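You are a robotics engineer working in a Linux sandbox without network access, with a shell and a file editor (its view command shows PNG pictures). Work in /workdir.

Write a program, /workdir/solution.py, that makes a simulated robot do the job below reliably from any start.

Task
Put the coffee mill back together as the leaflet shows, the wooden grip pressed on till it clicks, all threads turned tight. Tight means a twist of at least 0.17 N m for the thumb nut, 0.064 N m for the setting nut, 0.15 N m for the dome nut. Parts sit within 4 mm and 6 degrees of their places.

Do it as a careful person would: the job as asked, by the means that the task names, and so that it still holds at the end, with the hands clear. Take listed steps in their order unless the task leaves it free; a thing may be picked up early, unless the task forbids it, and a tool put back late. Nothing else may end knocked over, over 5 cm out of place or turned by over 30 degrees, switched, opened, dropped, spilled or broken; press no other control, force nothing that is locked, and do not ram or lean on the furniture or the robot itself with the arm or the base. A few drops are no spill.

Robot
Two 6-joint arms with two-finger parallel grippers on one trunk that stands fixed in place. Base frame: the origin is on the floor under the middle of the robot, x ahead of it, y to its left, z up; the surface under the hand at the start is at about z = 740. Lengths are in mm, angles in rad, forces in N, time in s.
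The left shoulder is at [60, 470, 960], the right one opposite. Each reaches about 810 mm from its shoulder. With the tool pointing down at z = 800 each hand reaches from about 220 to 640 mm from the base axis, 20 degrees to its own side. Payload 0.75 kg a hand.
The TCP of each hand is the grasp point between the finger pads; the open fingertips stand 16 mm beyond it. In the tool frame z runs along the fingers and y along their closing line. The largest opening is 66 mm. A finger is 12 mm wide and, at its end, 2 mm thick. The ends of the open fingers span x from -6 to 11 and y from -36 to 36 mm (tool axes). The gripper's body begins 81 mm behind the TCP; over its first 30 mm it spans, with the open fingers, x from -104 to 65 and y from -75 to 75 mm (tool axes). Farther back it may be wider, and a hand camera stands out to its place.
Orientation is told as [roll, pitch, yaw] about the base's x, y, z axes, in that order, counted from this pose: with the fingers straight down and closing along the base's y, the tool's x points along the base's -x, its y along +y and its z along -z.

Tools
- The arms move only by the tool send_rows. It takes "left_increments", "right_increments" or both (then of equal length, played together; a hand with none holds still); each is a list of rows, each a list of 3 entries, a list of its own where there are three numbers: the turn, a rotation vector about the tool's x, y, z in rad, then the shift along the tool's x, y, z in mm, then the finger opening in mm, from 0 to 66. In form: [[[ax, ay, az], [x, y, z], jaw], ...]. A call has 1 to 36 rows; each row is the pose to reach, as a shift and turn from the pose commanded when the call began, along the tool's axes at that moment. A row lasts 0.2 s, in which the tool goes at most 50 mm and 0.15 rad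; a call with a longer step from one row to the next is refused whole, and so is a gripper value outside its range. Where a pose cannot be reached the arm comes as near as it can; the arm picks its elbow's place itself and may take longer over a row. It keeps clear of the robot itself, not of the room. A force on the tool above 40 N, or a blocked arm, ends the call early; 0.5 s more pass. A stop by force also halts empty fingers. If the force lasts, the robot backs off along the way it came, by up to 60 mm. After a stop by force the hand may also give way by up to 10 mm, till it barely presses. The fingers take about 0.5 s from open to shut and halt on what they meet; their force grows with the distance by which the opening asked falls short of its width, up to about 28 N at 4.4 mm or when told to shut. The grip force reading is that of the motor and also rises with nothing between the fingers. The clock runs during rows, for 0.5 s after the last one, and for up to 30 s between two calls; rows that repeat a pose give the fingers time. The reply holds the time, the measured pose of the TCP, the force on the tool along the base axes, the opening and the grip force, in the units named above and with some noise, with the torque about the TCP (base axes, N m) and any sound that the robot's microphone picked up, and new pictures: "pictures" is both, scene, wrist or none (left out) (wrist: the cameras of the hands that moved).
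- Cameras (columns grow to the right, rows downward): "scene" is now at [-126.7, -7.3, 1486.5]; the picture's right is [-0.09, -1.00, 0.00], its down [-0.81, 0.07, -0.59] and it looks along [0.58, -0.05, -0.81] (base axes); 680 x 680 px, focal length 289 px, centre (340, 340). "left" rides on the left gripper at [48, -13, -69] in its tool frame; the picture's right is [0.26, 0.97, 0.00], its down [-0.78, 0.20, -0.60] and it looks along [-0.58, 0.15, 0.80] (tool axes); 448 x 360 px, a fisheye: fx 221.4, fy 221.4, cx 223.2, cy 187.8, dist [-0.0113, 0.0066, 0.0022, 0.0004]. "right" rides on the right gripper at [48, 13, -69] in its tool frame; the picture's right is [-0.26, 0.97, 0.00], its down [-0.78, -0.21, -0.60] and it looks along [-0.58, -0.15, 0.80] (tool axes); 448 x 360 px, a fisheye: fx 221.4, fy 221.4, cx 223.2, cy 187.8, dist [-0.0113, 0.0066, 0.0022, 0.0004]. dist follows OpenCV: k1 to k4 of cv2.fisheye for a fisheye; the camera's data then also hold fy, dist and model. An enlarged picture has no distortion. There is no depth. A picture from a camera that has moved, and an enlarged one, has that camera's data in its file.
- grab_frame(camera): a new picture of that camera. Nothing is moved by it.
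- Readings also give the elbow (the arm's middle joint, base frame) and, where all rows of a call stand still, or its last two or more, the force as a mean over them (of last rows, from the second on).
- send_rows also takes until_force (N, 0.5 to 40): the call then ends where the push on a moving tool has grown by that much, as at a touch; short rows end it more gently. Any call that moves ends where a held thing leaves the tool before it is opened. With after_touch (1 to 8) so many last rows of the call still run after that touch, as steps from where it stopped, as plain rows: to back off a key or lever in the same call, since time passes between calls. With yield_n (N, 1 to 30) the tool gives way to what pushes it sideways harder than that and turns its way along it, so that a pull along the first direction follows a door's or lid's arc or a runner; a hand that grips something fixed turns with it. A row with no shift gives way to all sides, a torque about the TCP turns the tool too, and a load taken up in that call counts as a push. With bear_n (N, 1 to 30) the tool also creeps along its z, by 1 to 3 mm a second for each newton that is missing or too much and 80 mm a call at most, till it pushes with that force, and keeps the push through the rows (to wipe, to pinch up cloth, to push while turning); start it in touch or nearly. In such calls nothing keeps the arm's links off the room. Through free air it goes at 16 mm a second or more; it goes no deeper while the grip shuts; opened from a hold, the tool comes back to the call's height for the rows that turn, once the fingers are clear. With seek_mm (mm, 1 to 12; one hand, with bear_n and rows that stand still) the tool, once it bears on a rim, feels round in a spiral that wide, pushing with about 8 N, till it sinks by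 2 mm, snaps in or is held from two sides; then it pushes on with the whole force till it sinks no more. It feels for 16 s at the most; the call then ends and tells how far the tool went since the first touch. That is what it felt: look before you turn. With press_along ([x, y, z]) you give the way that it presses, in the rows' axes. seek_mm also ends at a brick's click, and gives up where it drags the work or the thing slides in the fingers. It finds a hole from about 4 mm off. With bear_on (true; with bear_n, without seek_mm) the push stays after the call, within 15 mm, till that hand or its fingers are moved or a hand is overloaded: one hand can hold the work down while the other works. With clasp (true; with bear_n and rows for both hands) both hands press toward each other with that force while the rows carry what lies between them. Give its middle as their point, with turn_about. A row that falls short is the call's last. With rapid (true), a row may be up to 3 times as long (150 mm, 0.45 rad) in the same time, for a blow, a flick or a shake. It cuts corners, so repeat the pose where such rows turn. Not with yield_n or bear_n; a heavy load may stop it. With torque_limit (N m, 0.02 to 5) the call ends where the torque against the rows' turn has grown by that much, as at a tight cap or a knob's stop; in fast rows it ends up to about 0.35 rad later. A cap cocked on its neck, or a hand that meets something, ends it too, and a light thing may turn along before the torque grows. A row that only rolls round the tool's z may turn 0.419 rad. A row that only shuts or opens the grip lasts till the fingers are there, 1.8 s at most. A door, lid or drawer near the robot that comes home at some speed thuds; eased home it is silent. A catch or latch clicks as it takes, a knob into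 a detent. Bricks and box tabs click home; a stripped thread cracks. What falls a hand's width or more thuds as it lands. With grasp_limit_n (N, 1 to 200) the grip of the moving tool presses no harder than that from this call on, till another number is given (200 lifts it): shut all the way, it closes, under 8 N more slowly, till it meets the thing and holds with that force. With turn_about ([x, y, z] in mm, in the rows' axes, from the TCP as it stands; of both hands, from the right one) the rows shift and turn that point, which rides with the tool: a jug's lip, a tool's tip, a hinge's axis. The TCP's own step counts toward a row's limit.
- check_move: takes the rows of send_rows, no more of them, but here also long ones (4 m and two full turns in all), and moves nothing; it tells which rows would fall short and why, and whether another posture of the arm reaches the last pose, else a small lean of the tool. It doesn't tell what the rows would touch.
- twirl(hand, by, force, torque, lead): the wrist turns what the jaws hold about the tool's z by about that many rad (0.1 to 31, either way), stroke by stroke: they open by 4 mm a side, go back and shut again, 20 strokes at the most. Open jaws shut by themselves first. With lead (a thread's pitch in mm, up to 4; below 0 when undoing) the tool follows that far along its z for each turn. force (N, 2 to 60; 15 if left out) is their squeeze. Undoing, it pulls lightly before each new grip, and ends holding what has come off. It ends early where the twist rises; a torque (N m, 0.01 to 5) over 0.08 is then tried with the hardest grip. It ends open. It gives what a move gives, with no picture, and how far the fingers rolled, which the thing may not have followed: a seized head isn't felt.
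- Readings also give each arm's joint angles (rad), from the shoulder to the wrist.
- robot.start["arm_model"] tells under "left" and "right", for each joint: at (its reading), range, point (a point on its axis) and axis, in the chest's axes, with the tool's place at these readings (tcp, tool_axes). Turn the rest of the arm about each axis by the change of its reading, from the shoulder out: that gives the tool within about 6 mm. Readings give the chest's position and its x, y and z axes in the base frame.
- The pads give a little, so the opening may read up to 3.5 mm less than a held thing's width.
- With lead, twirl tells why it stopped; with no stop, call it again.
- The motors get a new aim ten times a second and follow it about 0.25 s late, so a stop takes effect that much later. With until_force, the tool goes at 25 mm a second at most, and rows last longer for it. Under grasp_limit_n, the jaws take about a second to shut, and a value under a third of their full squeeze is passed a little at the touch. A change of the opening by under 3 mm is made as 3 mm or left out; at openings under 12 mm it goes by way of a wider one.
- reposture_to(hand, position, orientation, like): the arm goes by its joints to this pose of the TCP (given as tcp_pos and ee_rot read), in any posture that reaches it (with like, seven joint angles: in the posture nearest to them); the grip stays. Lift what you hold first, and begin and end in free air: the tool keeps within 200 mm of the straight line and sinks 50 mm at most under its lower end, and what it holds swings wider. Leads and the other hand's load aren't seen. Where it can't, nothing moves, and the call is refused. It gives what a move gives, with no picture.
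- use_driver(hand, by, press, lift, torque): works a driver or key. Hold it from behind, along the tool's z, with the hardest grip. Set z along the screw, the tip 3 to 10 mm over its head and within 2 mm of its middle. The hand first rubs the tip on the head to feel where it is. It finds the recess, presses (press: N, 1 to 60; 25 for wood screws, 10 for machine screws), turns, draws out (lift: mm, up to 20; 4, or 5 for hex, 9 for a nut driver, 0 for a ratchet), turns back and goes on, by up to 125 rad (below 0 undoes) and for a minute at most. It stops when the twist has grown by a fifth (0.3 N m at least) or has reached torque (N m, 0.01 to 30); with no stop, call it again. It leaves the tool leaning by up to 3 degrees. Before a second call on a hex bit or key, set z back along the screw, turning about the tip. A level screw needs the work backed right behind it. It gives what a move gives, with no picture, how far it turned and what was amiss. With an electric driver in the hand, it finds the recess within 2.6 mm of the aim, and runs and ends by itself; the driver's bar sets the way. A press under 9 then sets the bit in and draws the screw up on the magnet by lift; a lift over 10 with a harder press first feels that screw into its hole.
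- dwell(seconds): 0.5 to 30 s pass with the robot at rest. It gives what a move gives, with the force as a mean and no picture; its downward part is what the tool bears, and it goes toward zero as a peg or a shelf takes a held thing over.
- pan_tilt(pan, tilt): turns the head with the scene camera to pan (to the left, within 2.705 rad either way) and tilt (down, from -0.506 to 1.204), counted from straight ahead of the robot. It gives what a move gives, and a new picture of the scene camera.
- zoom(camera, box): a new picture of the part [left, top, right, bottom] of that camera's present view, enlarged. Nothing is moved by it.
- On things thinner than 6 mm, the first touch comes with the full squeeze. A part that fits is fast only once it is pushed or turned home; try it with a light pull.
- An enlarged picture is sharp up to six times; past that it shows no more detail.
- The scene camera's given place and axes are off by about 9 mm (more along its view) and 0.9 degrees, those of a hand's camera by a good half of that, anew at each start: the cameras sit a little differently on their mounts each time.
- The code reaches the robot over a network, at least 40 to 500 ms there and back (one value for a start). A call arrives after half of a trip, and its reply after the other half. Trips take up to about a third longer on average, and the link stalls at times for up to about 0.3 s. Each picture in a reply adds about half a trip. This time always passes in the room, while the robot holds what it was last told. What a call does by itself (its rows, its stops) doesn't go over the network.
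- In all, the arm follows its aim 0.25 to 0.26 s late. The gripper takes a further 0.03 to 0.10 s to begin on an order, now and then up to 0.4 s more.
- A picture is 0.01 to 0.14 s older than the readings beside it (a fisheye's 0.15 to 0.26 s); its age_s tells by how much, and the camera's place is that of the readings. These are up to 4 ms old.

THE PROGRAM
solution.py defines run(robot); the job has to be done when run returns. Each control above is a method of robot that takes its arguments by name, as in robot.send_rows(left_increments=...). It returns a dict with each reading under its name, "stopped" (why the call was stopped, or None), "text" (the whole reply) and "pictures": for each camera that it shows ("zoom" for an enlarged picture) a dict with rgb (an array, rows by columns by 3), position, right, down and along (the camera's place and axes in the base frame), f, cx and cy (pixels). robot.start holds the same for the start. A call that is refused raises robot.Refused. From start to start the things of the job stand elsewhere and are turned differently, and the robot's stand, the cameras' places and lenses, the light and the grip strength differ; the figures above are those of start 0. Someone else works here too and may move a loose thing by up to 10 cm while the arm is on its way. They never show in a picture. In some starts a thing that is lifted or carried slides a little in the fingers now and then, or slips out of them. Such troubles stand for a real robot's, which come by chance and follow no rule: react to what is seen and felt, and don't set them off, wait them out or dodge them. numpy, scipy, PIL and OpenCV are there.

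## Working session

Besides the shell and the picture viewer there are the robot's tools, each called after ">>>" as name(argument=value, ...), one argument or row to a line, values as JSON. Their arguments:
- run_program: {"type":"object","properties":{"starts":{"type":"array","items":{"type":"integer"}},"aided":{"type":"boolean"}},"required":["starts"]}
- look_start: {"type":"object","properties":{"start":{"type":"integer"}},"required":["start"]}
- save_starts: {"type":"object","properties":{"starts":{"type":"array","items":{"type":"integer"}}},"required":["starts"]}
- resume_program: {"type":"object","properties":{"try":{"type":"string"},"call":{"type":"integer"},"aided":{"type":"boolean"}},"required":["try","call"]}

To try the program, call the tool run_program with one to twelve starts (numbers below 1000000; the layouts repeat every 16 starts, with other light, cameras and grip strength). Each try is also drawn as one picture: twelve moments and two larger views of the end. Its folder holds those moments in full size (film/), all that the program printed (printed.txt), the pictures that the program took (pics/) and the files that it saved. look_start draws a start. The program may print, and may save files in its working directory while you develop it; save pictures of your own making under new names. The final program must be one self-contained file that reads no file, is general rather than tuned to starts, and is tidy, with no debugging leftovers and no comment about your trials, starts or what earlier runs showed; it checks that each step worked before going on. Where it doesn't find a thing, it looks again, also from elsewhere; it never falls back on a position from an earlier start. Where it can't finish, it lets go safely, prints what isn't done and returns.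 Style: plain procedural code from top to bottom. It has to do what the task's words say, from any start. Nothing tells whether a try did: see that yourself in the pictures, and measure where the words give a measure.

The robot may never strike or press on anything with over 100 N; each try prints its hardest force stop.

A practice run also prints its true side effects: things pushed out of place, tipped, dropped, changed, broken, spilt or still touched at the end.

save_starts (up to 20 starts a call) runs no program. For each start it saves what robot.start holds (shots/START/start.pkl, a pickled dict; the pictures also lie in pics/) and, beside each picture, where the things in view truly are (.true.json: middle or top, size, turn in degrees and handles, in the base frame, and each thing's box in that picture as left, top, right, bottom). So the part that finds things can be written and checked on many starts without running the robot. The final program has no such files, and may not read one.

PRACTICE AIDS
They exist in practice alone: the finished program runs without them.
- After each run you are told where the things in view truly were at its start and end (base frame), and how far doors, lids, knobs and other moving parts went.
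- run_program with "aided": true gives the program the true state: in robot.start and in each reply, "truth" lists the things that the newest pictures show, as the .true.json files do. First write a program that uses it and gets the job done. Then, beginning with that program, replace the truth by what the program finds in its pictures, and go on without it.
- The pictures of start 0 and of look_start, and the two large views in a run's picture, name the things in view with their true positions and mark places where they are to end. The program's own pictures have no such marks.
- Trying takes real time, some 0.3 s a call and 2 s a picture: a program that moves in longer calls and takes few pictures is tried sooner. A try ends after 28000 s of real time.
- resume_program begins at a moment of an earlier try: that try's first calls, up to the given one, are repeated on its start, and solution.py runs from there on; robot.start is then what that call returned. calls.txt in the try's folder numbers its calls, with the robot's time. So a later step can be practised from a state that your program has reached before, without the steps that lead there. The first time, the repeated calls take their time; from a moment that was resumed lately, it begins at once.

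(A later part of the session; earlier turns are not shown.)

```bash
cd /workdir && cat src/7_handle.py && cat dev/x_mill.py && ls runs | tail -20
```

```text
# ---------------------------------------------------------------- taking and leaving parts

def viewing(pose):
    """The pose from which to look at what the fingers would hold; a tilted hand carries its camera lower."""
    return raised(pose, 45 - 55 * min(0, pose[2, 0]))


def take(hand, name, grip, width):
    """Grips the part over which the hand hovers."""
    arm, pose = ARMS[hand], raised(THINGS[name] @ grip, sunk(THINGS[name] @ grip, opening_for(width)))
    move_exactly(hand, raised(pose, 26))
    move(hand, raised(pose, 13), 6, settle=False)
    if glide(hand, pose, -1.2, [0, 0, 10], 2):
        trim(hand, pose)
    else:
        press(hand, 0)
    held = set_jaw(hand, 0)
    if not width - 4.5 < held < width + 2.5:
        set_jaw(hand, opening_for(width))
        move(hand, raised(pose, 45))
        WORK['missed'].append(pose)
        WORK['strays'].add(name)
        raise Mishap(f'the fingers did not close on the {name} as they should')
    arm.update(held=name, grip=inv(THINGS[name]) @ pose, width=held, origin=THINGS[name])


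def reach_for(hand, name, grip, width):
    """Goes to a part and grips it if it is still where it was; if not, finds it again and gives False."""
    expected = THINGS[name]
    park(other(hand))
    ARMS[hand]['jaw'] = opening_for(max(width, 28))
    travel(hand, viewing(expected @ grip))
    if not locate(hand, name):
        find_again(name)
    elif norm(THINGS[name][:3, 3] - expected[:3, 3]) < 6:
        ARMS[hand]['jaw'] = opening_for(width)
        take(hand, name, grip, width)
    return ARMS[hand]['held'] == name


def let_go(hand, rise=50):
    arm = ARMS[hand]
    press(hand, 0)
    pose = tool(hand)
    THINGS[arm['held']], arm['held'] = pose @ inv(arm['grip']), None
    set_jaw(hand, opening_for(arm['width']) - 3)
    learn_lag(hand)
    if rise:
        move(hand, raised(pose, rise), 10)


def set_down(hand, pose):
    """Puts the held part on the table or on its rest, and looks how it has come to lie."""
    arm = ARMS[hand]
    name, goal = arm['held'], pose @ arm['grip']
    goal = raised(goal, sunk(goal, opening_for(arm['width'])))
    travel(hand, raised(goal, 50), 20 if name == 'case' else 30)
    learn_lag(hand)
    move_exactly(hand, raised(goal, 24))
    move(hand, raised(goal, 10), 6, settle=False)
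    glide(hand, goal, 1, [0, 0, 10], 2.5, 8 if name == 'case' else 3)
    let_go(hand, (viewing(goal) - goal)[2, 3])
    THINGS[name] = aligned(THINGS[name], pose[:3, 2])
    THINGS[name][2, 3] = pose[2, 3] if pose[2, 3] > TABLE + 7 else TABLE
    stayed_upright = max(tilt_of(pose), tilt_of(arm['origin'])) < 1
    if not (stayed_upright and locate(hand, name) or examine(name)):
        find_again(name)


def in_the_way(name, pose):
    """Whether a part stands where the mill is to be built, or where the tray goes into it."""
    x, y, _ = apply(inv(WORK['spot']), dots_of(name, pose)).T
    return ((np.abs(x) < 115) & (np.abs(y) < 115) | (x < 0) & (np.abs(y) < 62) & (x > -290)).any()


def free_spots(name, pose, goal, room):
    """Untried places on the table for a part in a stance, with room round it; those of least detour come first."""
    others, footprint = cKDTree(obstacles(name)[:, :2]), DOTS[kind_of(name)][::len(DOTS[kind_of(name)]) // 150 + 1]
    upright = tilt_of(pose) < 1
    yaws, step = all_round(1 if upright and kind_of(name) not in SYMMETRY else 12), 20 if upright else 40
    spots = grid(range(260, 601, step), span(280, step), yaws)
    detours = sum(weight * norm(spots[:, :2] - middle_of(name, end)[:2], axis=1)
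                  + (tilt_of(THINGS[name]) < 30) * ((spots[:, 2] - yaw_of(end) + 180) % 360 - 180) ** 2 / 50
                  for end, weight in ((THINGS[name], 1), (goal, 1.5)))
    for x, y, yaw in spots[np.argsort(detours)]:
        spot = flat(x, y, 0, yaw) @ pose
        dots = apply(spot, footprint)[:, :2]
        if (norm([x, y] - WORK['spot'][:2, 3]) > 135 + room and dots[:, 1].max() < 335 - room
                and others.query(dots, distance_upper_bound=room)[0].min() > room and not in_the_way(name, spot)
                and all(norm(spot[:2, 3] - used) > 12 for used in WORK['used'])):
            yield spot


def plan_aside(name, taking, pose, goal, onward):
    """Plans how to bring a part into a stance at a free spot; onward gives the cost of going on from a spot."""
    for room in (45, 25, 12) if taking else ():
        plans = []
        for _, spot in zip(range(80), free_spots(name, pose, goal, room)):
            cost, *plan = best_carry(name, taking, holds(name, spot, taking, True), spot)
            more = onward(spot) if plan else np.inf
            if more < CRAMPED:
                plans.append((cost + more, plan))
            if len(plans) == (4 if tilt_of(pose) < 1 and kind_of(name) not in SYMMETRY else 12):
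                break
        if plans:
            return min(plans, key=lambda entry: entry[0])[1]


def put_aside(name, goal, tilts):
    """Moves a part to a spot from which it can be brought to the goal.

    A toppled part is stood up there, or else turned so that it can be, or else tipped as far as the arm allows.
    """
    taking, placing = holds(name, THINGS[name], any_hold(name)), final_holds(name, goal, tilts)

    def to_goal(spot):
        return best_carry(name, holds(name, spot, placing), placing, goal)[0]

    def to_upright(spot):
        upright, lying = flat(*spot[:2, 3], TABLE), holds(name, spot, any_hold(name))
        return best_carry(name, lying, holds(name, upright, lying, True), upright)[0]

    tilt, choices = tilt_of(THINGS[name]), [(stance(name), to_goal)]
    if 60 < tilt < 110 and kind_of(name) not in SYMMETRY:
        choices.append((stance(name, tilt), to_upright))
    for lean in (0, 45, 65, 88, 110, 135):
        for way in all_round(4 if lean and kind_of(name) in SYMMETRY else 1) if lean < max(1, tilt - 30) else ():
            axes = turn([0, np.radians(lean), 0]) @ turn([0, 0, np.radians(way)]) @ stance(name)[:3, :3]
            choices.append((grounded(name, axes), lambda spot: 0))
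    choices.append((grounded(name, THINGS[name][:3, :3]), lambda spot: 0))
    plan = next(filter(None, (plan_aside(name, taking, pose, goal, onward) for pose, onward in choices)), None)
    if not plan:
        WORK['strays'].add(name)
        raise Mishap(f'no hand can move the {name}')
    hand, grip, width, end = plan
    if reach_for(hand, name, grip, width):
        move(hand, raised(tool(hand), 40))
        succeeds(locate_load, hand)
        WORK['used'].append(end[:2, 3])
        set_down(hand, end)


def way_for(name, goal, tilts):
    """Plans how to bring a part to the goal; where no one grip will do, it first moves the part on the table."""
    for _ in range(9):
        placing = final_holds(name, goal, tilts)
        if not placing:
            break
        cost, *plan = best_carry(name, holds(name, THINGS[name], placing), placing, goal)
        if cost < CRAMPED and tilt_of(THINGS[name]) < 30:
            return plan
        put_aside(name, goal, tilts)
    raise Mishap(f'no hand can bring the {name} to its place')


def grasp(name, goal, tilts=ANY_TILT):
    """Grips a part so that it can be brought to the goal. Gives the hand and the pose in which the part will arrive."""
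    for _ in range(5):
        hand, grip, width, end = way_for(name, goal, tilts)
        if reach_for(hand, name, grip, width):
            return hand, end
    raise Mishap(f'the {name} could not be gripped')


def _drop(name, rng):
    hand, end = grasp(name, raised(seat_of(name), ENTRIES[kind_of(name)][3]), tilts_for(name))
    origin = THINGS[name][:3, 3]; move(hand, raised(tool(hand), 40), 10)
    host, hover, height, last = ENTRIES[kind_of(name)]; entry = entry_of(name, yaw_of(end))
    far = rng.choice(_G.get('_FAR', [3, 3, 8, 15, 30, 45, 60])); way = unit((origin - entry[:3, 3]) * [1, 1, 0] + np.r_[rng.normal(0, 60, 2), 0])
    up = hover - height + rng.uniform(-12, 5) * (far < 10) + rng.uniform(0, 25) * (far > 20)
    travel(hand, frame(way * far) @ raised(entry, up) @ ARMS[hand]['grip'], 30)
    last = tool(hand) @ inv(ARMS[hand]['grip']); ARMS[hand]['held'] = None; set_jaw(hand, opening_for(ARMS[hand]['width']) - 6)
    THINGS[name] = flat(*last[:2, 3], TABLE, yaw_of(last)); WORK['strays'].add(name)
    move(hand, raised(tool(hand), 50), 14); park(hand); call('grab_frame', camera='scene')
    T = [t for t in _D['truth'] if _N.get(t['name']) == kind_of(name)]; t = min(T, key=lambda t: norm(np.subtract(t['centre'][:2], last[:2, 3]))) if T else None
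    said = f"{name} far {far} up {up:.0f} -> {t and np.subtract(t['centre'], THINGS['case'][:3, 3]).round()} tilt {t and t.get('tilt')} dyaw {t and (t['yaw'] + 90 - yaw_of(last) + 180) % 360 - 180:.0f}" if t else f'{name} unseen'
    _p('DROP', said); _D['said'] = said
def _main(robot):
    rng = np.random.default_rng(int(abs(robot.start['left_tcp_pos'][0]) * 10))
    for title, f, *a in STEPS:
        if title not in _G.get('_ONLY', ('finding the parts', 'case', 'top board', 'tray', 'shutting the tray', 'burr ring', 'spindle', 'hopper', 'bridge', 'first thumb nut', 'second thumb nut', 'spacer', 'setting nut')): continue
        name = 'board' if title == 'top board' else 'grip' if title == 'wooden grip' else a[0] if a and title not in ('running it down', 'clearing the hands') else None
        if name in _G.get('_SKIP', ['thumb 2']): name = None
        _D['mis'] = 0
        if name:
            _p('########', name)
            if name == 'grip': attempt(bring_crank_round, [])
            if not attempt(_drop, [name, rng]): return print('no drop', name)
            t0 = ROBOT['now']['t']; _D['mis'] = 0
            try: ok = any(succeeds(recover) for _ in range(2))
            except RuntimeError: ok = False
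            print(_D['said'].replace('dyaw', 'y'), 'inplace' if name in BUILT else f'found z{middle_of(name)[2]:.0f}' if ok else 'LOST', end=' ')
            if not ok: return
        try: ok = attempt(f, a)
        except RuntimeError: ok = False
        if name or not ok: print(f"{'ok' if ok else 'FAIL ' + title} mis{_D['mis']}")
        if not ok: return
def succeeds(action, *a):
    try: action(*a)
    except Mishap: return False
    return True
070_start15
070_start2
070_start3
070_start4
070_start6
070_start7
070_start9
071_start1
071_start10
071_start14
071_start16
071_start2
071_start21
071_start24
071_start3
071_start4
071_start6
071_start7
071_start9
tmp
```

```bash
cd /workdir && cat src/5_plan.py
```

```text
# ---------------------------------------------------------------- grips and ways

FINGER_BULK = [(16, -6, 11, 0, 2), (-27, -19, 24, 0, 23), (-50, -28, 32, 5, 31), (-80, -28, 32, 6, 33)]
FINGER_PLANES = [np.unique(ConvexHull(corners).equations.round(4), axis=0) for corners in finger_slices(FINGER_BULK)]
BODY_BULK = [np.vstack([grid((-21, 21), (-75, 75), (-104, -80)), grid((-33, 33), (-25, 25), (-104, -80))]),
             grid((30, 65), (-29, 29), (-92, -65)), grid((-116, -20), (-24, 24), (-148, -96)),
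             grid((-32, 32), (-32, 32), (-230, -100))]
BODY_CORNERS = np.vstack(BODY_BULK)
BODY_PLANES = [np.unique(ConvexHull(corners).equations.round(4), axis=0) for corners in BODY_BULK]
# The robot's own base plate, and a wall behind the parts that keeps the hands off the leaflet.
BOUNDS = np.vstack([grid((120, 150, 180), span(400, 8), (810, 830)),
                    [(730 + .15 * up, y, TABLE + up) for y in range(-560, -50, 12) for up in range(0, 360, 12)]])
ANY_TILT = (-90, 90)
MAKESHIFT = 200  # the cost of a grip that will only do for moving a part on the table
CRAMPED = 2000  # the cost of a grip for which the fingers have to nudge something aside
WORK = dict(spot=None,  # where the mill is put together
            reserved=[],  # the room kept for it till it is there
            strays=set(),  # parts that have to be looked for
            missed=[],  # poses in which the fingers failed to grip
            used=[])  # places at which parts have been put aside


def opening_for(width):
    return min(66, max(width, 16) + 14)


def proper_grips(kind):
    """The ways to hold a part: the tool's pose in the part's frame, the width held and how much worse the grip is."""
    if kind == 'hopper':  # by its sloping wall
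        wall = frame([0, -37.5, 24], turn([np.radians(27), 0, 0]))
        return [(wall @ aim([0, 0, 0], yaw, tilt) @ frame([-2, 0, -8]), 3, abs(tilt))
                for yaw in (0, 180) for tilt in (0, -20, 20)]
    spots = {  # x, y, height of the fingertips, directions of the tool, width
        'case': [(-52.9, y, z, (90, -90), 8) for y in (-12, 0, 12) for z in (66, 71)]
        + [(x, -49.7, z, (0,), 14.3) for x in (-12, 0) for z in (66, 71)],
        'board': [(41.2, 0, 1.5, (90, -90), 41.6), (0, 41.2, 1.5, (0, 180), 41.6)],
        'tray': [(-26, 0, 14, (0, 180), 56.8)],
        'ring': [(0, 0, 17, (0,), 52)],
        'spindle': [(0, 0, 82, (0,), 8)],
        'bridge': [(0, 0, -3, (90,), 18)],
        'thumb': [(0, 0, 2.5, (15,), 24.1)],
        'spacer': [(0, 0, 2.5, (0,), 16)],
        'setting': [(0, 0, 2, (0,), 32.3)],
        'crank': [(0, 0, 2, (78, 90, 102, -78, -90, -102), 19.2)],
        'collar': [(0, 0, 2, (0,), 18)],
        'dome': [(0, 0, 2, (22.5,), 23.3)],
        'grip': [(0, 0, 19, (0,), 28)]}[kind]
    grips = []
    for x, y, low, yaws, width in spots:
        for tilt in (0, 12, 24, 35, 43, 50, 56, -12, -24, -35, -43, -50):
            height = low + 5 * np.cos(np.radians(tilt)) + 8.5 * abs(np.sin(np.radians(tilt)))
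            pads = frame([0 if kind == 'dome' and not tilt else -2 - (tilt > 0), 0, -11])
            worse = max(tilt, -1.3 * tilt) + min(abs(x), abs(y))
            grips += [(aim([x, y, height], yaw, tilt) @ pads, width, worse) for yaw in yaws]
    return grips


def makeshift_grips(kind):
    """Ways to hold a part from any side, for when it has fallen or is hemmed in."""
    if kind == 'board':
        return [(flat(yaw=askew) @ grip, width + abs(askew) / 7.5, worse + MAKESHIFT + 5 * abs(askew))
                for grip, width, worse in proper_grips(kind) for askew in (-9, 9, -18, 18)]
    spots = {  # the place between the pads, the stance in which the closing line is level, its direction, the width
        'case': [((52.9, 0, 75), 0, 90, 8), ((0, 49.7, 75), 0, 0, 14.3)],
        'tray': [((0, 0, 18), 0, 0, 56.8)] + [((5, y, 24), 0, 0, 3.8) for y in (-26.5, 26.5)]
        + [((5, y, 15.6), 90, 0, 31.3) for y in (-23, 23)],
        'ring': [((0, 0, 22), 0, 0, 52), ((0, 0, 9), 0, 0, 40.2)],
        'spindle': [((0, 0, 42), 0, 0, 8)],
        'hopper': [((0, 28.8, 3), 0, 0, 3), ((0, 0, 2), 0, 0, 60.8)],
        'bridge': [((0, y, 2.9), roll, 90, width) for y in span(40, 20) for roll, width in ((0, 18), (90, 5.8))],
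        'thumb': [((0, 0, 8), 0, 0, 24.1)],
        'spacer': [((0, 0, 6), 0, 0, 16)],
        'setting': [((0, 0, 5), 0, 18, 32.3)],
        'crank': [((0, 0, 7), 0, 90, 19.2), ((0, 0, 6.9), 90, 90, 13.8), ((0, -80.2, 17), 0, 0, 6.4)]
        + [((0, y, 2.6), roll, 90, width) for y in (-30, -52) for roll, width in ((0, 10.8), (90, 5.3))],
        'collar': [((0, 0, 4), 0, 0, 18)],
        'dome': [((0, 0, 6), 0, 0, 23.3)],
        'grip': [((0, 0, 27), 0, 0, 28), ((0, 0, 9), 0, 0, 17.8)]}[kind]
    return [(frame(place, stance(kind, roll)[:3, :3].T) @ aim([0, 0, 0], yaw + about, tilt) @ frame([-2, 0, -11]),
             width, MAKESHIFT + norm(place - DOTS[kind].mean(0)))
            for place, roll, yaw, width in spots for about in all_round(1 + (kind in (*SYMMETRY, 'hopper')))
            for tilt in all_round(36)]


# Grips come in families, whose members differ only by a turn that the part's shape doesn't show.
GRIPS = {kind: [([flat(yaw=yaw) @ grip for yaw in all_round({**SYMMETRY, **FLATS}.get(kind, 24))], width, worse)
                for grip, width, worse in proper_grips(kind) + makeshift_grips(kind)] for kind in TINTS}


def obstacles(*apart_from):
    """Dots on all that stands in the way. The loose spindle counts as upright, as a part that goes on will make it."""
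    poses = dict(THINGS, spindle=seat_of('spindle')) if 'spindle' in BUILT else THINGS
    dots = [dots_of(name, pose) for name, pose in poses.items() if name not in apart_from]
    return np.vstack([BOUNDS, *WORK['reserved'], *dots])


def gaps(pose, opening, dots):
    """How far the dots stay from the gripper's body and from its fingers."""
    dots = apply(inv(pose), dots)
    dots = dots[(np.abs(dots - [-25, 0, -105]) < [115, 100, 145]).all(1)]
    beside = np.c_[dots[:, 0], np.abs(dots[:, 1]) - opening / 2, dots[:, 2]]
    return [min((planes[:, :3] @ near.T + planes[:, 3:]).max(0).min(initial=25) for planes in bulk)
            for near, bulk in ((dots, BODY_PLANES), (beside, FINGER_PLANES))]


def strain(hand, pose, rise=0):
    """How awkward a pose is for the arm; infinite where it can't reach it, or rise from it."""
    angles = np.array([angles_for(hand, pose), angles_for(hand, raised(pose, rise))])
    if (angles < LOWEST).any() or (angles > HIGHEST).any():
        return np.inf
    _, shoulder, elbow, forearm, _, wrist = angles[0]
    return (1000 * max(0, shoulder - 1.34) + 60 * max(0, .75 - elbow) + 200 * max(0, .6 - angles[:, 2].min())
            + 10 * abs(forearm) + 3 * abs(wrist))


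def sunk(pose, opening):
    """How far the fingertips would reach into the table."""
    return max(0, TABLE + .5 - apply(pose, grid((-2, 9), (-opening / 2, opening / 2), [16]))[:, 2].min())


def holds(name, pose, wanted, leaving=False):
    """For each wanted hand and family of grips that can hold a part in a pose: the least cost and its grip."""
    kind, dots, own = kind_of(name), obstacles(name), dots_of(name, pose)
    dots = dots[norm(dots[:, :2] - pose[:2, 3], axis=1) < 230]
    rise = ENTRIES[kind][1] + 8 if own[:, 2].min() > TABLE + 50 else 60
    best = {}
    for hand, family in wanted:
        grips, width, _ = GRIPS[kind][family]
        for grip in grips:
            there, opening = pose @ grip, opening_for(width)
            headroom = (BODY_CORNERS @ there[2, :3]).min() + there[2, 3] - TABLE
            if headroom < 1.5 or sunk(there, opening) > 6 + 8 * leaving:
                continue
            cost = strain(hand, there, rise) + 100 * abs(there[2, 1]) + 10 * sunk(there, opening)
            if cost >= best.get((hand, family), [np.inf])[0]:
                continue
            body, fingers = np.min([gaps(raised(there, up), opening - 6 * leaving, dots) for up in (0, 30)], 0)
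            own_body, own_fingers = np.min([gaps(raised(there, up), opening, own) for up in (0, 8)], 0)
            room = min(body, fingers + 2, 2 * own_body, headroom)
            if min(body, 2 * own_body) < 1.5 or own_fingers < -.5 or leaving and room < 1.5:
                continue
            cost += (200 / room if room > 1.5 else CRAMPED + 100 * (1.5 - room)) + 60 * (own_fingers < .8)
            cost += 300 * sum(norm(change_to(there, miss) * [1, 1, 1, 40, 40, 40]) < 14 for miss in WORK['missed'])
            if cost < best.get((hand, family), [np.inf])[0]:
                best[hand, family] = cost, grip
    return best


def any_hold(name):
    return [(hand, family) for hand in ARMS for family in range(len(GRIPS[kind_of(name)]))]


def final_holds(name, goal, tilts):
    """The proper grips with which a part can be left at its goal, with the tool's tilt within limits."""
    families = [family for family, (grips, _, worse) in enumerate(GRIPS[kind_of(name)]) if worse < MAKESHIFT
                and tilts[0] - 3 < -np.degrees(np.arcsin((goal @ grips[0])[2, 0])) < tilts[1] + 3]
    return holds(name, goal, [(hand, family) for hand in ARMS for family in families], True)


def best_carry(name, taking, leaving, goal):
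    """The best of the holds that do for both taking and leaving: cost, hand, grip, width and the part's end pose."""
    plans = [(np.inf,)]
    for hand, family in sorted(taking.keys() & leaving.keys()):
        (cost, grip), (more, last_grip) = taking[hand, family], leaving[hand, family]
        _, width, worse = GRIPS[kind_of(name)][family]
        plans.append((cost + more + worse, hand, grip, width, goal @ last_grip @ inv(grip)))
    return min(plans, key=lambda plan: plan[0])


def lifted(hand, angles, height):
    """The joint angles with the tool brought up to a height, and drawn in where the arm is too short for that."""
    pose = true_pose(hand, angles)
    if pose[2, 3] > height - 5:
        return angles
    for inward in range(0, 120, 10):
        step = [*unit(SHOULDERS[hand][:2] - pose[:2, 3]) * inward, height - pose[2, 3]]
        angles = angles_for(hand, frame(step) @ pose)
        if angles[2] > .55:
            break
    return np.clip(angles, LOWEST - .2, HIGHEST + [0, 0, 0, .2, 0, .2])


def room_along(hand, corners, dots):
    """The least room that the hand and its load have on a way, apart from near its ends."""
    arm = ARMS[hand]
    poses = [true_pose(hand, angles) for a, b in zip(corners, corners[1:])
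             for angles in np.linspace(a, b, 2 + int(np.abs(b - a) @ [22, 22, 14, 7, 7, 3]))]
    tree, room = cKDTree(dots), 25
    for pose in poses:
        here = min(gaps(pose, arm['width'] if arm['held'] else arm['jaw'], dots))
        if arm['held']:
            load = dots_of(arm['held'], pose @ inv(arm['grip']))
            load = load[::len(load) // 400 + 1]
            here = min(here, tree.query(load, distance_upper_bound=25)[0].min(), load[:, 2].min() - TABLE)
        from_end = min(norm(change_to(pose, end) * [1, 1, 1, 60, 60, 60]) for end in (poses[0], poses[-1]))
        room = min(room, here + max(0, 20 - from_end / 4))
    return room


def travel(hand, pose, speed=36):
    """Goes to a pose by the lowest way that clears everything."""
    arm = ARMS[hand]
    if arm['held'] != 'case':
        arm['bias'] = np.zeros(6)
    start, end, dots, ways = arm['goal'], angles_for(hand, pose), obstacles(arm['held'])[::3], []
    for height in np.arange(min(pose[2, 3], tool(hand)[2, 3], 1000), 1070, 30):
        corners = [start, lifted(hand, start, height), lifted(hand, end, height), end]
        ways.append((room_along(hand, corners, dots), corners))
        if ways[-1][0] > 19:
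            break
    corners = max(ways, key=lambda way: way[0])[1]
    follow(hand, [angles for a, b in zip(corners, corners[1:]) if a is not b
                  for angles in path_between(hand, a, b, speed, False)])


def park(*hands):
    for hand in hands:
        pose = aim([340, 390 * np.sign(SHOULDERS[hand][1]), 1020], 0)
        if norm(tool(hand)[:3, 3] - pose[:3, 3]) > 30 and not ARMS[hand]['barring']:
            travel(hand, pose)


def other(hand):
    return 'left' if hand == 'right' else 'right'


def hover_over(place, height):
    """Brings an open hand to a height over a place, or higher if there is no room there.

    Yields that hand twice: with its camera on one side of the place, and on the other.
    """
    dots, ways = obstacles()[::2], [(np.inf, None, ())]
    for more, yaw, tilt in grid((0, 40, 80, 130), all_round(12), (0, 24, 43)):
        poses = [aim(place, yaw, tilt) @ flat(0, 0, -height - more, about) for about in (-65, 65)]
        if min(min(gaps(pose, 66, dots)) for pose in poses) > 18:
            ways += [(max(strain(hand, pose) for pose in poses) + tilt + 2 * more, hand, poses) for hand in ARMS]
    _, hand, poses = min(ways, key=lambda way: way[0])
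    for pose in poses:
        park(other(hand))
        ARMS[hand]['jaw'] = 66
        travel(hand, pose)
        yield hand
```

```bash
cd /workdir && for s in 4 7 21 9 16 1 10 24; do echo "=== $s"; grep -E "MISHAP|ONMILL|DROP|########|STOP|force stop" runs/071_start$s/log.txt | cut -c1-200 | head -24; done
```

```text
=== 4
[84 153s] ######## board
[108 206s] DROP board far 8 up 28 -> [  6.  -0. 148.] tilt 0 dyaw 0
[116 221s] MISHAP the mill is not where it was
[118 229s] MISHAP the mill is not where it was
[124 250s] ONMILL True board [272.   -0.1 884.7] y-90 ERR[ 2.  -0.1  0.4] dy-0.6 t0.3/0 | [272.   0. 888.] t0 0.95/756; [228.  -6. 793.] t41 0.56/404; [228.  -2. 794.] t41 0.44/425
[126 282s] MISHAP the mill is not where it was
[135 300s] MISHAP the mill is not where it was
[144 318s] MISHAP the mill is not where it was
[153 336s] MISHAP the mill is not where it was
[162 354s] MISHAP the mill is not where it was
[171 371s] MISHAP the mill is not where it was
=== 7
[128 291s] ######## board
[177 401s] DROP board far 8 up 22 -> [  4.   0. 147.] tilt 0 dyaw -0
[185 418s] MISHAP the mill is not where it was
[187 426s] MISHAP the mill is not where it was
[193 449s] ONMILL True board [272.8  -0.4 884.9] y-89 ERR[4.8 0.6 0.6] dy0.4 t0.2/0 | [272.  -0. 889.] t0 0.95/783; [338. -19. 776.] t55 0.45/492; [349. -11. 767.] t55 0.44/472
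[195 482s] MISHAP the mill is not where it was
[204 502s] MISHAP the mill is not where it was
[213 522s] MISHAP the mill is not where it was
[222 542s] MISHAP the mill is not where it was
[231 563s] MISHAP the mill is not where it was
[240 583s] MISHAP the mill is not where it was
=== 21
[85 139s] ######## board
[109 187s] DROP board far 8 up 31 -> [  8.   8. 148.] tilt 1 dyaw -1
[117 198s] MISHAP the mill is not where it was
[119 206s] MISHAP the mill is not where it was
[125 225s] ONMILL True board [273.2   5.6 883.5] y-90 ERR[ 1.2 -4.4 -0.8] dy-0.3 t0.2/0 | [273.   6. 887.] t0 0.95/759; [245.   7. 729.] t47 0.38/174; [223.  22. 769.] t48 0.42/341
[127 258s] MISHAP the mill is not where it was
[136 276s] MISHAP the mill is not where it was
[145 293s] MISHAP the mill is not where it was
[154 310s] MISHAP the mill is not where it was
[163 328s] MISHAP the mill is not where it was
[172 345s] MISHAP the mill is not where it was
=== 9
[118 197s] ######## board
[144 247s] DROP board far 45 up 44 -> [39. 18. 91.] tilt 0 dyaw 0
[155 267s] ONMILL True board [302.   34.1 825.2] y-83 ERR[-0.1  3.  -0.1] dy-0.1 t0.3/0 | [301.  34. 829.] t0 0.96/752; [337.  28. 759.] t40 0.56/434; [256.   8. 744.] t29 0.62/212
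[158 300s] MISHAP the mill is not where it was
[372 537s] MISHAP the board does not go onto the case
[395 571s] MISHAP the mill is not where it was
[404 588s] MISHAP the mill is not where it was
[413 606s] MISHAP the mill is not where it was
[422 623s] MISHAP the mill is not where it was
=== 16
[85 169s] ######## board
[107 219s] DROP board far 30 up 51 -> [  2.   4. 119.] tilt 40 dyaw -11
[123 263s] ONMILL True board [269.6  55.  855.2] y-83 ERR[3.4 3.1 0. ] dy10.7 t40.4/40 | [267.  54. 858.] t40 0.86/819; [270.  55. 852.] t39 0.68/797; [274.  55. 848.] t37 0.65/732
[140 334s] MISHAP stopped in row 11 (right hand): the held thing left the tool; the commanded pose is now the measured one
[158 387s] ONMILL False board [277.3  32.8 740. ] y-94 ERR[-54.7  54.8 -52.3] dy-33.9 t0.0/61 | [232.  41. 797.] t32 0.56/439; [284.  54. 756.] t23 0.51/188; [298.  48. 729.] t51 0.49/92
[194 544s] MISHAP the board is nowhere to be seen
[211 592s] ONMILL False board [277.3  32.8 740. ] y-94 ERR[-54.7  54.8 -52.3] dy-33.9 t0.0/61 | [232.  42. 798.] t32 0.54/445; [279.  46. 769.] t47 0.57/222; [288.  53. 744.] t19 0.54/109
[247 749s] MISHAP the board is nowhere to be seen
[264 797s] ONMILL False board [277.3  32.8 740. ] y-94 ERR[-54.7  54.8 -52.3] dy-33.9 t0.0/61 | [236.  42. 790.] t32 0.52/409; [291.  46. 740.] t48 0.56/124; [283.  51. 758.] t20 0.49/186
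[300 954s] MISHAP the board is nowhere to be seen
=== 1
[112 190s] ######## board
[160 289s] DROP board far 30 up 44 -> [55.  7. 85.] tilt 35 dyaw -6
[176 330s] ONMILL True board [321.    6.2 823.9] y92 ERR[ 5.2 -0.6  0.9] dy2.0 t35.3/35 | [324.   6. 827.] t35 0.94/658; [320.   6. 822.] t41 0.61/634; [259.  -1. 788.] t26 0.65/354
[230 453s] MISHAP the fingers did not close on the board as they should
[364 652s] ######## ring
[382 686s] DROP ring far 45 up 39 -> [ 27. -30. 104.] tilt 0 dyaw 2
[394 707s] ONMILL True ring [294.2 -33.8 833.2] y-39 ERR[ 6.1 -1.8  0.6] dy0.0 t0.2/0 | [294. -34. 847.] t0 0.97/422; [355. -99. 825.] t54 0.63/229; [300. -35. 843.] t27 0.57/405
[435 763s] ######## spindle
[452 796s] DROP spindle far 3 up 35 -> [ 18.   2. 127.] tilt 24 dyaw 1
[461 810s] ######## hopper
[480 850s] DROP hopper far 3 up 91 -> [ -5. -11. 112.] tilt 7 dyaw 1
[497 892s] ONMILL True hopper [263.6 -10.8 837.2] y36 ERR[ 5.8 -1.7 -0.1] dy0.0 t7.1/7 | [264. -13. 854.] t7 0.98/695; [304. -22. 813.] t64 0.67/248; [298. -22. 822.] t63 0.62/332
[533 954s] ######## bridge
[552 987s] DROP bridge far 60 up 37 -> [153. -84.   3.] tilt 180 dyaw 155
[564 1007s] ONMILL False bridge [317.6 -23.9 740. ] y-84 ERR[-98.4  60.1  -0.1] dy25.5 t0.0/180 | [376. -73. 793.] t4 0.63/249; [367. -81. 796.] t96 0.55/266; [363. -69. 792.] t49 0.54/240
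[636 1131s] ######## thumb
[656 1167s] DROP thumb far 45 up 37 -> [194.  65.   5.] tilt 180 dyaw -19
[668 1189s] ONMILL False thumb [325.1  48.9 740. ] y36 ERR[-130.9  -18.1    0.5] dy-10.5 t0.0/180 | [230.   3. 738.] t61 0.00/0; [226. -40. 769.] t23 0.00/0; [384.  55. 841.] t12 0.50/99
[830 1487s] ######## spacer
[848 1519s] DROP spacer far 15 up 28 -> [  9.   3. 138.] tilt 0 dyaw 27
[865 1561s] ONMILL False spacer [271.5   3.6 740. ] y-39 ERR[   2.5   -1.4 -131. ] dy-0.0 t0.0/0 | [211. -45. 785.] t66 0.65/21; [297. -86. 878.] t1 0.53/93; [297. -87. 873.] t2 0.52/97
[928 1783s] MISHAP the spacer is nowhere to be seen
[946 1830s] ONMILL False spacer [271.5   3.6 740. ] y-39 ERR[   2.5   -1.4 -131. ] dy-0.0 t0.0/0 | [333. -94. 806.] t58 0.66/62; [335. -92. 812.] t6 0.55/89; [202.  39. 808.] t65 0.65/18
[1026 2125s] MISHAP the spacer is nowhere to be seen
=== 10
[116 225s] ######## board
[142 282s] DROP board far 45 up 40 -> [40. 14. 88.] tilt 0 dyaw -0
[153 305s] ONMILL True board [303.4  17.8 825.7] y-85 ERR[0.4 1.8 0.4] dy0.2 t0.4/0 | [303.  18. 829.] t0 0.96/614; [303.  18. 835.] t9 0.55/627; [300.  17. 847.] t20 0.48/675
[157 346s] MISHAP the mill is not where it was
[167 366s] MISHAP the mill is not where it was
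[285 550s] ######## ring
[305 591s] DROP ring far 30 up 51 -> [ 22. -20. 104.] tilt 0 dyaw 14
[323 638s] ONMILL True ring [286.7 -14.  832.6] y-100 ERR[ 1.5  2.9 -0. ] dy0.0 t0.8/0 | [287. -14. 846.] t1 0.91/364; [294. -18. 836.] t27 0.56/335; [286. -14. 865.] t178 0.53/484
[365 708s] ######## spindle
[383 744s] DROP spindle far 15 up 30 -> [-90.  29. 101.] tilt 96 dyaw 128
[400 787s] ONMILL False spindle [271.   -7.4 740. ] y36 ERR[ 97.  -41.4 -45.5] dy0.0 t0.0/96 | [193.  31. 840.] t94 0.67/264; [217.  25. 810.] t59 0.62/86; [217.  23. 824.] t67 0.59/99
[481 1030s] MISHAP the fingers did not close on the spindle as they should
[513 1093s] MISHAP the fingers did not close on the spindle as they should
[562 1235s] MISHAP the spindle does not sit in the fingers as it should
[610 1421s] ONMILL False spindle [323.5  90.1 757.4] y87 ERR[151.8   5.9 -87. ] dy0.0 t92.5/96 | [194.  22. 838.] t94 0.65/232; [196.  12. 806.] t92 0.53/136; [200.  41. 759.] t15 0.52/58
[700 1835s] MISHAP the spindle is nowhere to be seen
[720 1914s] ONMILL False spindle [326.   95.1 752.7] y81 ERR[150.8  11.7 -92.4] dy-0.0 t93.1/96 | [191.  19. 842.] t92 0.67/242; [275.  87. 756.] t92 0.66/155; [274.  83. 751.] t91 0.64/141
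[791 2100s] MISHAP the fingers did not close on the spindle as they should
[891 2345s] MISHAP the spindle does not sit in the fingers as it should
[958 2546s] MISHAP stopped in row 30 (right hand): the arm was blocked (arm near the robot's body); the commanded pose is now the measured one
[1020 2786s] MISHAP stopped in row 4 (left hand): the force on the tool passed its limit at 40 N (the readings are from after the stop); the commanded pose is now the measured one
=== 24
[74 132s] MISHAP the case left the fingers
[120 219s] ######## board
[146 271s] DROP board far 3 up 18 -> [ 5.  1. 88.] tilt 0 dyaw -1
[227 420s] ######## ring
[245 461s] DROP ring far 8 up 24 -> [-0.  2. 97.] tilt 28 dyaw 1
[263 508s] ONMILL True ring [265.4   0.7 826.8] y58 ERR[-2.9  0.6 -0.2] dy-0.0 t27.9/28 | [261.   5. 839.] t28 0.92/378; [267.   8. 829.] t35 0.69/250; [271.  12. 822.] t40 0.68/196
[303 575s] ######## spindle
[323 613s] DROP spindle far 60 up 34 -> [ 38. -49. 149.] tilt 0 dyaw 10
[335 635s] ONMILL True spindle [299.3 -45.8 832.7] y46 ERR[-1.9  1.3 -0.8] dy0.0 t0.2/0 | [299. -46. 870.] t0 0.82/200; [301. -46. 866.] t0 0.81/195; [302. -47. 860.] t1 0.77/161
[382 703s] ######## hopper
[402 743s] DROP hopper far 15 up 100 -> [ 10. -20. 112.] tilt 7 dyaw 17
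[419 786s] ONMILL True hopper [269.8 -16.4 836.4] y47 ERR[-2.5  0.9  0.1] dy0.0 t6.7/7 | [271. -18. 853.] t7 0.98/618; [308. -24. 818.] t63 0.62/281; [310. -31. 814.] t65 0.60/284
[452 848s] ######## bridge
[471 883s] DROP bridge far 8 up 29 -> [ -2. -22. 127.] tilt 0 dyaw 2
[480 897s] ######## thumb
[497 928s] DROP thumb far 60 up 36 -> [ 56.  56. 100.] tilt 0 dyaw -21
[509 950s] ONMILL True thumb [315.4  61.1 830.7] y3 ERR[-2.6  2.9 -1.8] dy-6.1 t1.0/0 | [315.  61. 838.] t1 0.95/156; [264. -23. 868.] t93 0.34/182; [214. -25. 868.] t93 0.30/182
[585 1068s] ######## spacer
[604 1103s] DROP spacer far 45 up 49 -> [ 20. 162.   7.] tilt 0 dyaw -99
[616 1126s] ONMILL False spacer [306.5  21.  740. ] y-29.4 t0.0 | [319. -20. 858.] t93 0.59/101; [317. -20. 862.] t87 0.53/111; [207. -24. 864.] t93 0.53/108
[686 1232s] MISHAP the spacer does not sit in its place
[704 1281s] ONMILL False spacer [262.1   1.5 873.7] y-59 ERR[-2.9  3.5 35.6] dy-0.0 t0.3/0 | [320. -20. 858.] t92 0.63/101; [207. -19. 866.] t91 0.55/99; [316. -20. 864.] t88 0.53/112
[772 1546s] MISHAP the spacer is nowhere to be seen
[790 1594s] ONMILL False spacer [262.1   1.5 873.7] y-59 ERR[-2.9  3.5 35.6] dy-0.0 t0.3/0 | [320. -20. 857.] t92 0.62/101; [288. -34. 858.] t92 0.59/73; [264. -37. 854.] t100 0.62/47
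```

```bash
cd /workdir && sed -n 1,259p src/3_find.py
```

```text
# ---------------------------------------------------------------- finding the parts

THINGS = {}  # name: pose; a name's first word is its kind
TINTS = {'case': (.2, -.19), 'board': (.13, -.02), 'tray': (.06, -.24), 'hopper': (.87, .11), 'ring': (-.21, .29),
         'bridge': (-.25, .33), 'crank': (-.25, .33), 'spindle': (-.04, .02), 'setting': (-.23, .31),
         'thumb': (-.02, -.53), 'dome': (-.17, .21), 'grip': (.04, -.24), 'spacer': (-.17, .12), 'collar': (0, -.55)}
SYMMETRY = {'case': 1, 'tray': 1, 'crank': 1, 'board': 2, 'bridge': 2, 'rest': 2}  # all other parts are round
FLATS = {'thumb': 12, 'setting': 10, 'dome': 8}
ROLLS = {'case': (), 'board': (), 'rest': (), 'tray': (90, -90, 180), 'ring': (73, 180), 'spindle': (96,),
         'hopper': (68, 180), 'bridge': (90,), 'thumb': (90, 180), 'spacer': (90,), 'setting': (90,), 'collar': (90,),
         'crank': (90, -90, 180), 'dome': (90, 132, 160), 'grip': (77, 180)}  # how a fallen part may lie rolled
BUILT = ['case']  # the parts that are on the mill
ON_RESTS = 'board', 'bridge', 'crank'
SEATS = {'case': flat(), 'board': flat(z=85), 'tray': flat(-12.5, 0, 9.7), 'ring': flat(z=73), 'spindle': flat(z=70),
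         'hopper': flat(z=93), 'bridge': flat(z=125), 'thumb': flat(0, -50, 131), 'thumb 2': flat(0, 50, 131),
         'spacer': flat(z=131), 'setting': flat(z=143.7), 'crank': flat(z=153.7), 'collar': flat(z=167.6),
         'dome': flat(z=175.5), 'grip': flat(-70.8, -37.7, 159)}
PLAY = {kind: (aside, aside, up, lean, lean, yaw) for kind, (aside, up, lean, yaw) in {  # in mm and degrees
    'case': (1.2, .1, .02, 1), 'board': (.6, .1, .1, .6), 'tray': (20, .2, .2, 2), 'ring': (.8, .15, .2, 0),
    'spindle': (1, .2, 2, 0), 'hopper': (1.2, .2, .3, 0), 'bridge': (.6, .3, .4, .6), 'thumb': (1, 4, .3, 8),
    'spacer': (1, .3, 1, 0), 'setting': (1, 4, 1, 8), 'crank': (1.2, .7, 5, 4), 'collar': (1.5, 1, 4, 0),
    'dome': (1.5, 4, 1.5, 8), 'grip': (1, 4, 2, 0), 'clamped crank': (1.2, .7, .8, 4)}.items()}
# What each part goes onto, and how high above its seat it hovers, meets that thing and is let go.
ENTRIES = {'board': ('case', 88, 58.5, 2.5), 'ring': ('board', 50, 19.5, 7), 'spindle': ('ring', 58, 28, 2.5),
           'hopper': ('ring', 105, 5, 2.5), 'bridge': ('spindle', 86, 58, 3), 'thumb': ('case', 42, 12.5, 7),
           'spacer': ('spindle', 80, 52, 4), 'setting': ('spindle', 68, 39.5, 8), 'crank': ('spindle', 58, 29.5, 2.5),
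           'collar': ('spindle', 44, 15.5, 3), 'dome': ('spindle', 36, 9, 8), 'grip': ('crank', 46, 15.7, 6)}


def kind_of(name):
    return name.split()[0]


def surface_dots(shape, spacing=4):
    dots = [shape['corners']]
    for a, b, c in shape['corners'][shape['faces']]:
        count = int(1.5 * norm([a - b, b - c, c - a], axis=1).max() / spacing) + 1
        i, j = np.tril_indices(count + 1)
        dots.append(a + np.outer(i, b - a) / count + np.outer(j, c - b) / count)
    dots = np.vstack(dots)
    if shape is SHAPES['board']:
        dots = dots[norm(dots[:, :2], axis=1) > 20]
    return dots[np.unique(np.round(dots / spacing), axis=0, return_index=True)[1]]


DOTS = {kind: surface_dots(shape) for kind, shape in SHAPES.items()}
FINGER_DOTS = {side: surface_dots(shape) for side, shape in FINGERS.items()}


def dots_of(name, pose=None):
    return apply(THINGS[name] if pose is None else pose, DOTS[kind_of(name)])


def middle_of(name, pose=None):
    return dots_of(name, pose).mean(0)


def size_of(name):
    return np.ptp(DOTS[kind_of(name)], axis=0).max()


def part(name, spread=(0, 0, 0, 0, 0, 0), pose=None):
    return piece(THINGS[name] if pose is None else pose, [(SHAPES[kind_of(name)], np.eye(4))], spread)


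def bystanders(place, *apart_from):
    """The known things near a place, as pieces that only block the sight."""
    return [part(name) for name, pose in THINGS.items()
            if name not in apart_from and norm(pose[:2, 3] - place[:2]) < 190]


def grounded(name, axes):
    """The pose with these axes in which a part touches the table, with its middle over the origin."""
    dots = dots_of(name, frame(axes=axes))
    return frame([*-dots.mean(0)[:2], TABLE - dots[:, 2].min() + DOTS[kind_of(name)][:, 2].min()], axes)


def stance(name, roll=0):
    """How a part lies when it is rolled over by some degrees: about its long side, or onto one of its flats."""
    kind = kind_of(name)
    onto_flat = turn([0, 0, np.pi / FLATS[kind] if kind in FLATS else 0])
    return grounded(name, turn(np.radians([roll, 0, 0] if kind == 'tray' else [0, roll, 0])) @ onto_flat)


def directions(name, roll=0, reach=180):
    """The yaws at which a part in a stance looks different."""
    kind = kind_of(name)
    if kind in SYMMETRY:  # turned further than in a fall, the case and the board would look much the same again
        return span(min(reach, {'case': 88, 'board': 44}.get(kind, 180 / SYMMETRY[kind])), 4)
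    if roll % 180:
        return span(180, 4 if kind == 'spindle' else 10)
    return span(min(reach, 180 / FLATS.get(kind, np.inf)), 6)


def stances(name, roll=0, height=0, reach=180):
    """A stance in all directions that look different from afar."""
    yaws = directions(name, roll, reach * (kind_of(name) not in FLATS))
    return [flat(0, 0, height, yaw) @ stance(name, roll) for yaw in yaws]


def loose_spread(name, pose, aside, up):
    """How far a part on the table may be from its supposed pose."""
    askew = tilt_of(pose) > 1
    return aside, aside, up + askew, 3 * askew, 3 * askew, 6 * (askew or kind_of(name) in {**SYMMETRY, **FLATS})


def tint_of(name, pose):
    """The spindle mirrors the table only while it stands."""
    return np.float32(TINTS['dome' if name == 'spindle' and tilt_of(pose) > 45 else kind_of(name)])


def likely_places(view, name, pose, places):
    """The places where the part's middle would show in the picture, in its colour and not on a known thing."""
    kind, tint = kind_of(name), tint_of(name, pose)
    middles = apply(inv(eye(view)), places + middle_of(name, pose))
    places, middles = places[in_picture(view, middles)], middles[in_picture(view, middles)]
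    if not len(places):
        return places
    alike = silhouette(view, [part(other) for other in THINGS if other != name]) == 0
    if norm(tint) > .1:
        alike &= norm(tints(view) - tint, axis=2) < .6 * norm(tint)
    width = int(np.ptp(DOTS[kind][:, 0]) * view['f'] / np.median(middles[:, 2])) + 1
    at = pixel(view, middles).astype(int)
    return places[cv2.blur(alike.astype(np.float32), (width, width))[at[:, 1], at[:, 0]] > .12]


def taken(name, pose):
    """Whether another part is known to be at that very place."""
    others = [other for other in SEATS if other != name and other in THINGS]
    return any(norm(middle_of(other) - middle_of(name, pose)) < 10 for other in others)


def search(views, name, poses, around=(465, -80), reach=(260, 480), decoys=()):
    """Looks for a part in any of the poses all over an area. Gives a score from 0 to 1 and the best pose."""
    kind = kind_of(name)
    step = 3 if np.ptp(DOTS[kind][:, 0]) > 60 else 2
    area = grid(around[0] + span(reach[0], step), around[1] + span(reach[1], step), [0])
    for decoy in decoys:
        area = area[norm(area[:, :2] - decoy[:2], axis=1) > 18]
    hits = []
    for view in views:
        places = likely_places(view, name, poses[0], area)
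        for pose in poses if len(places) else ():
            middle = np.median(places[::7], 0)
            trial = part(name, (1, 1, 0, 0, 0, 0), frame(middle) @ pose)
            scores = agreement(view, *outline(dict(view, screens=()), [trial], 3, False)[0],
                               (places - middle) @ eye(view)[:3, :3])
            for _ in range(3):
                best = scores.argmax()
                hits.append((scores[best], frame(places[best]) @ pose, view))
                scores[norm(places - places[best], axis=1) < 6] = -1
    results = [(0, None)]
    for _, pose, view in sorted(hits, key=lambda hit: -hit[0])[:5]:
        trial = part(name, loose_spread(name, pose, 3, 0), pose)
        fit([view], [trial, *bystanders(pose[:3, 3], name)], (3, 2))
        inside = tints(view)[cv2.erode(silhouette(view, [trial]), None) > 0]
        if len(inside) and not taken(name, trial['pose']):
            off_colour = norm(np.median(inside, 0) - tint_of(name, pose))
            results.append((trial['score'] - max(0, off_colour - .1), trial['pose']))
    return max(results, key=lambda result: result[0])


def search_any_way_up(views, name, *area, decoys):
    ways = [(0, 0), (0, 10)] + [(roll, 0) for roll in ROLLS[kind_of(name)]]
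    as_last = flat(yaw=yaw_of(THINGS[name]))
    return max((search(views, name, as_last @ stances(name, *way), *area, decoys=decoys) for way in ways),
               key=lambda found: found[0])


def match(view, name, pose, shifts, turns):
    """Fits a loose part to a close picture, from the best of some shifts and of some turns about its middle."""
    within = frame(-middle_of(name, pose)) @ pose
    rough = piece(pose @ inv(within), [(SHAPES[kind_of(name)], within)], (1, 1, 1, 1, 1, 1))
    slide(view, rough, [], shifts, turns)
    pose = rough['pose'] @ within
    thing = part(name, loose_spread(name, pose, 3, 2), pose)
    fit([view], [thing, *bystanders(pose[:3, 3], name)])
    thing['score'] += .1 * (name == 'spindle')  # its flanks mirror the table
    return thing


def evidence(thing):
    """By how many the points of a piece's outline that met an edge outnumber those that met none."""
    return (2 * thing['score'] - 1) * thing['seen']


def match_any_way_up(view, name):
    """Fits a part in each of its stances, and in the best two of them as if it leaned on something."""
    spot, scale = flat(*middle_of(name)[:2], 0, yaw_of(THINGS[name])), max(1, size_of(name) / 70)
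    shifts = scale * grid(span(20, .8), span(20, .8), (-2, 0, 3, 7, 10))
    fits = [match(view, name, spot @ stance(name, roll), shifts, grid([0], [0], directions(name, roll)))
            for roll in (0, *ROLLS[kind_of(name)])]
    for thing in sorted(fits, key=evidence)[-2:]:
        sight = unit(middle_of(name, thing['pose']) - eye(view)[:3, 3])
        shifts = scale * grid(span(7, .8), span(7, .8), span(9, 3)) @ [(1, 0, 0), (0, 1, 0), sight]
        leaning = match(view, name, thing['pose'], shifts, grid(span(24, 6), span(24, 6), span(8, 4)))
        fits.append(dict(leaning, doubt=.12))
    if name == 'board':  # only its two small holes show a quarter turn
        fits += [{**thing, **match(view, name, thing['pose'] @ flat(yaw=90), *np.zeros((2, 1, 3)))} for thing in fits]
    return fits


def recognise(views, name):
    """Finds how a part lies from two close pictures, each checking the other. Tells whether they show the part."""
    ways = []
    for first, second in (views, views[::-1]):
        for thing in match_any_way_up(first, name):
            check = match(second, name, thing['pose'], grid(span(7, .7), span(7, .7), [0]), [(0, 0, 0)])
            pose = nudged(thing['pose'], change_to(check['pose'], thing['pose']) / 2)
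            under_table = max(0, TABLE - 4 - dots_of(name, pose)[:, 2].min())
            ways.append(((evidence(thing) + evidence(check)) * (1 - thing.get('doubt', 0)) - 10 * under_table, pose))
    weight, pose = max(ways, key=lambda way: way[0])
    if weight > 25:
        THINGS[name] = pose
    return weight > 25


def without_mill(view):
    """The view with the mill's own edges blotted out."""
    rest = np.ones(view['dx'].shape, np.float32)
    for points, _ in outline(view, [part(name, PLAY['case']) for name in BUILT], 1):
        rest[tuple(pixel(view, points).round().astype(int).T[::-1])] = 0
    rest = cv2.erode(rest, np.ones((7, 7)))
    return dict(view, dx=rest * view['dx'], dy=rest * view['dy'], blur=None)


def perches(view, name):
    """The poses on the mill, lying or leaning any way, in which a part best matches a picture from afar."""
    kind, middle = kind_of(name), THINGS['case'][:3, 3] + [0, 0, 105]
    shifts = grid(span(90, 2), span(90, 2), span(35 * (size_of(name) > 60), 35))
    leans = np.radians(grid(span(48, 8), span(48, 8), span(10 * (kind in SYMMETRY), 5)))
    poses = [pose for roll in (0, *ROLLS[kind]) for pose in stances(name, roll)]
    poses += [frame(axes=turn([x, y, 0]) @ turn([0, 0, z])) for x, y, z in leans]
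    hits = []
    for pose in flat(yaw=yaw_of(THINGS[name])) @ poses:
        pose = frame(middle - middle_of(name, pose)) @ pose
        points, ways = outline(view, [part(name, (1, 1, 1, 0, 0, 0), pose)], 8)[0]
        scores = agreement(view, points, ways, shifts, blur=2.2)
        for _ in range(1 if kind in SYMMETRY else 3):
            best = shifts[scores.argmax()]
            hits.append((scores.max() * len(points) ** .5, frame(eye(view)[:3, :3] @ best) @ pose))
            scores[norm((shifts - best)[:, :2], axis=1) < 10] = -1
    return [pose for _, pose in sorted(hits, key=lambda hit: -hit[0])[:80]]


def triangulate(views, name, pose):
    """Fits a part to all the pictures, from a pose that suits the first but may be too near or too far."""
    sight, spread = unit(middle_of(name, pose) - eye(views[0])[:3, 3]), (3, 3, 3, 4, 4, 4)
    thing = part(name, spread, pose)
    fit(views[:1], [thing], (4, 3))
    shifts = grid(span(3, 1), span(3, 1), span(80, 1)) @ [(1, 0, 0), (0, 1, 0), sight]
    scores = sum(agreement(view, *outline(view, [thing], 8)[0], shifts @ eye(view)[:3, :3], blur=2.2)
                 for view in views[1:])
    thing = part(name, spread, frame(shifts[scores.argmax()]) @ thing['pose'])
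    views = [dict(view, rig=piece(view['rig']['pose'], spread=(1.5, 1.5, 1.5, .1, .1, .1))) for view in views]
    fit(views, [thing, *bystanders(thing['pose'][:3, 3], name)], (6, 4, 3, 2))
    return thing
```

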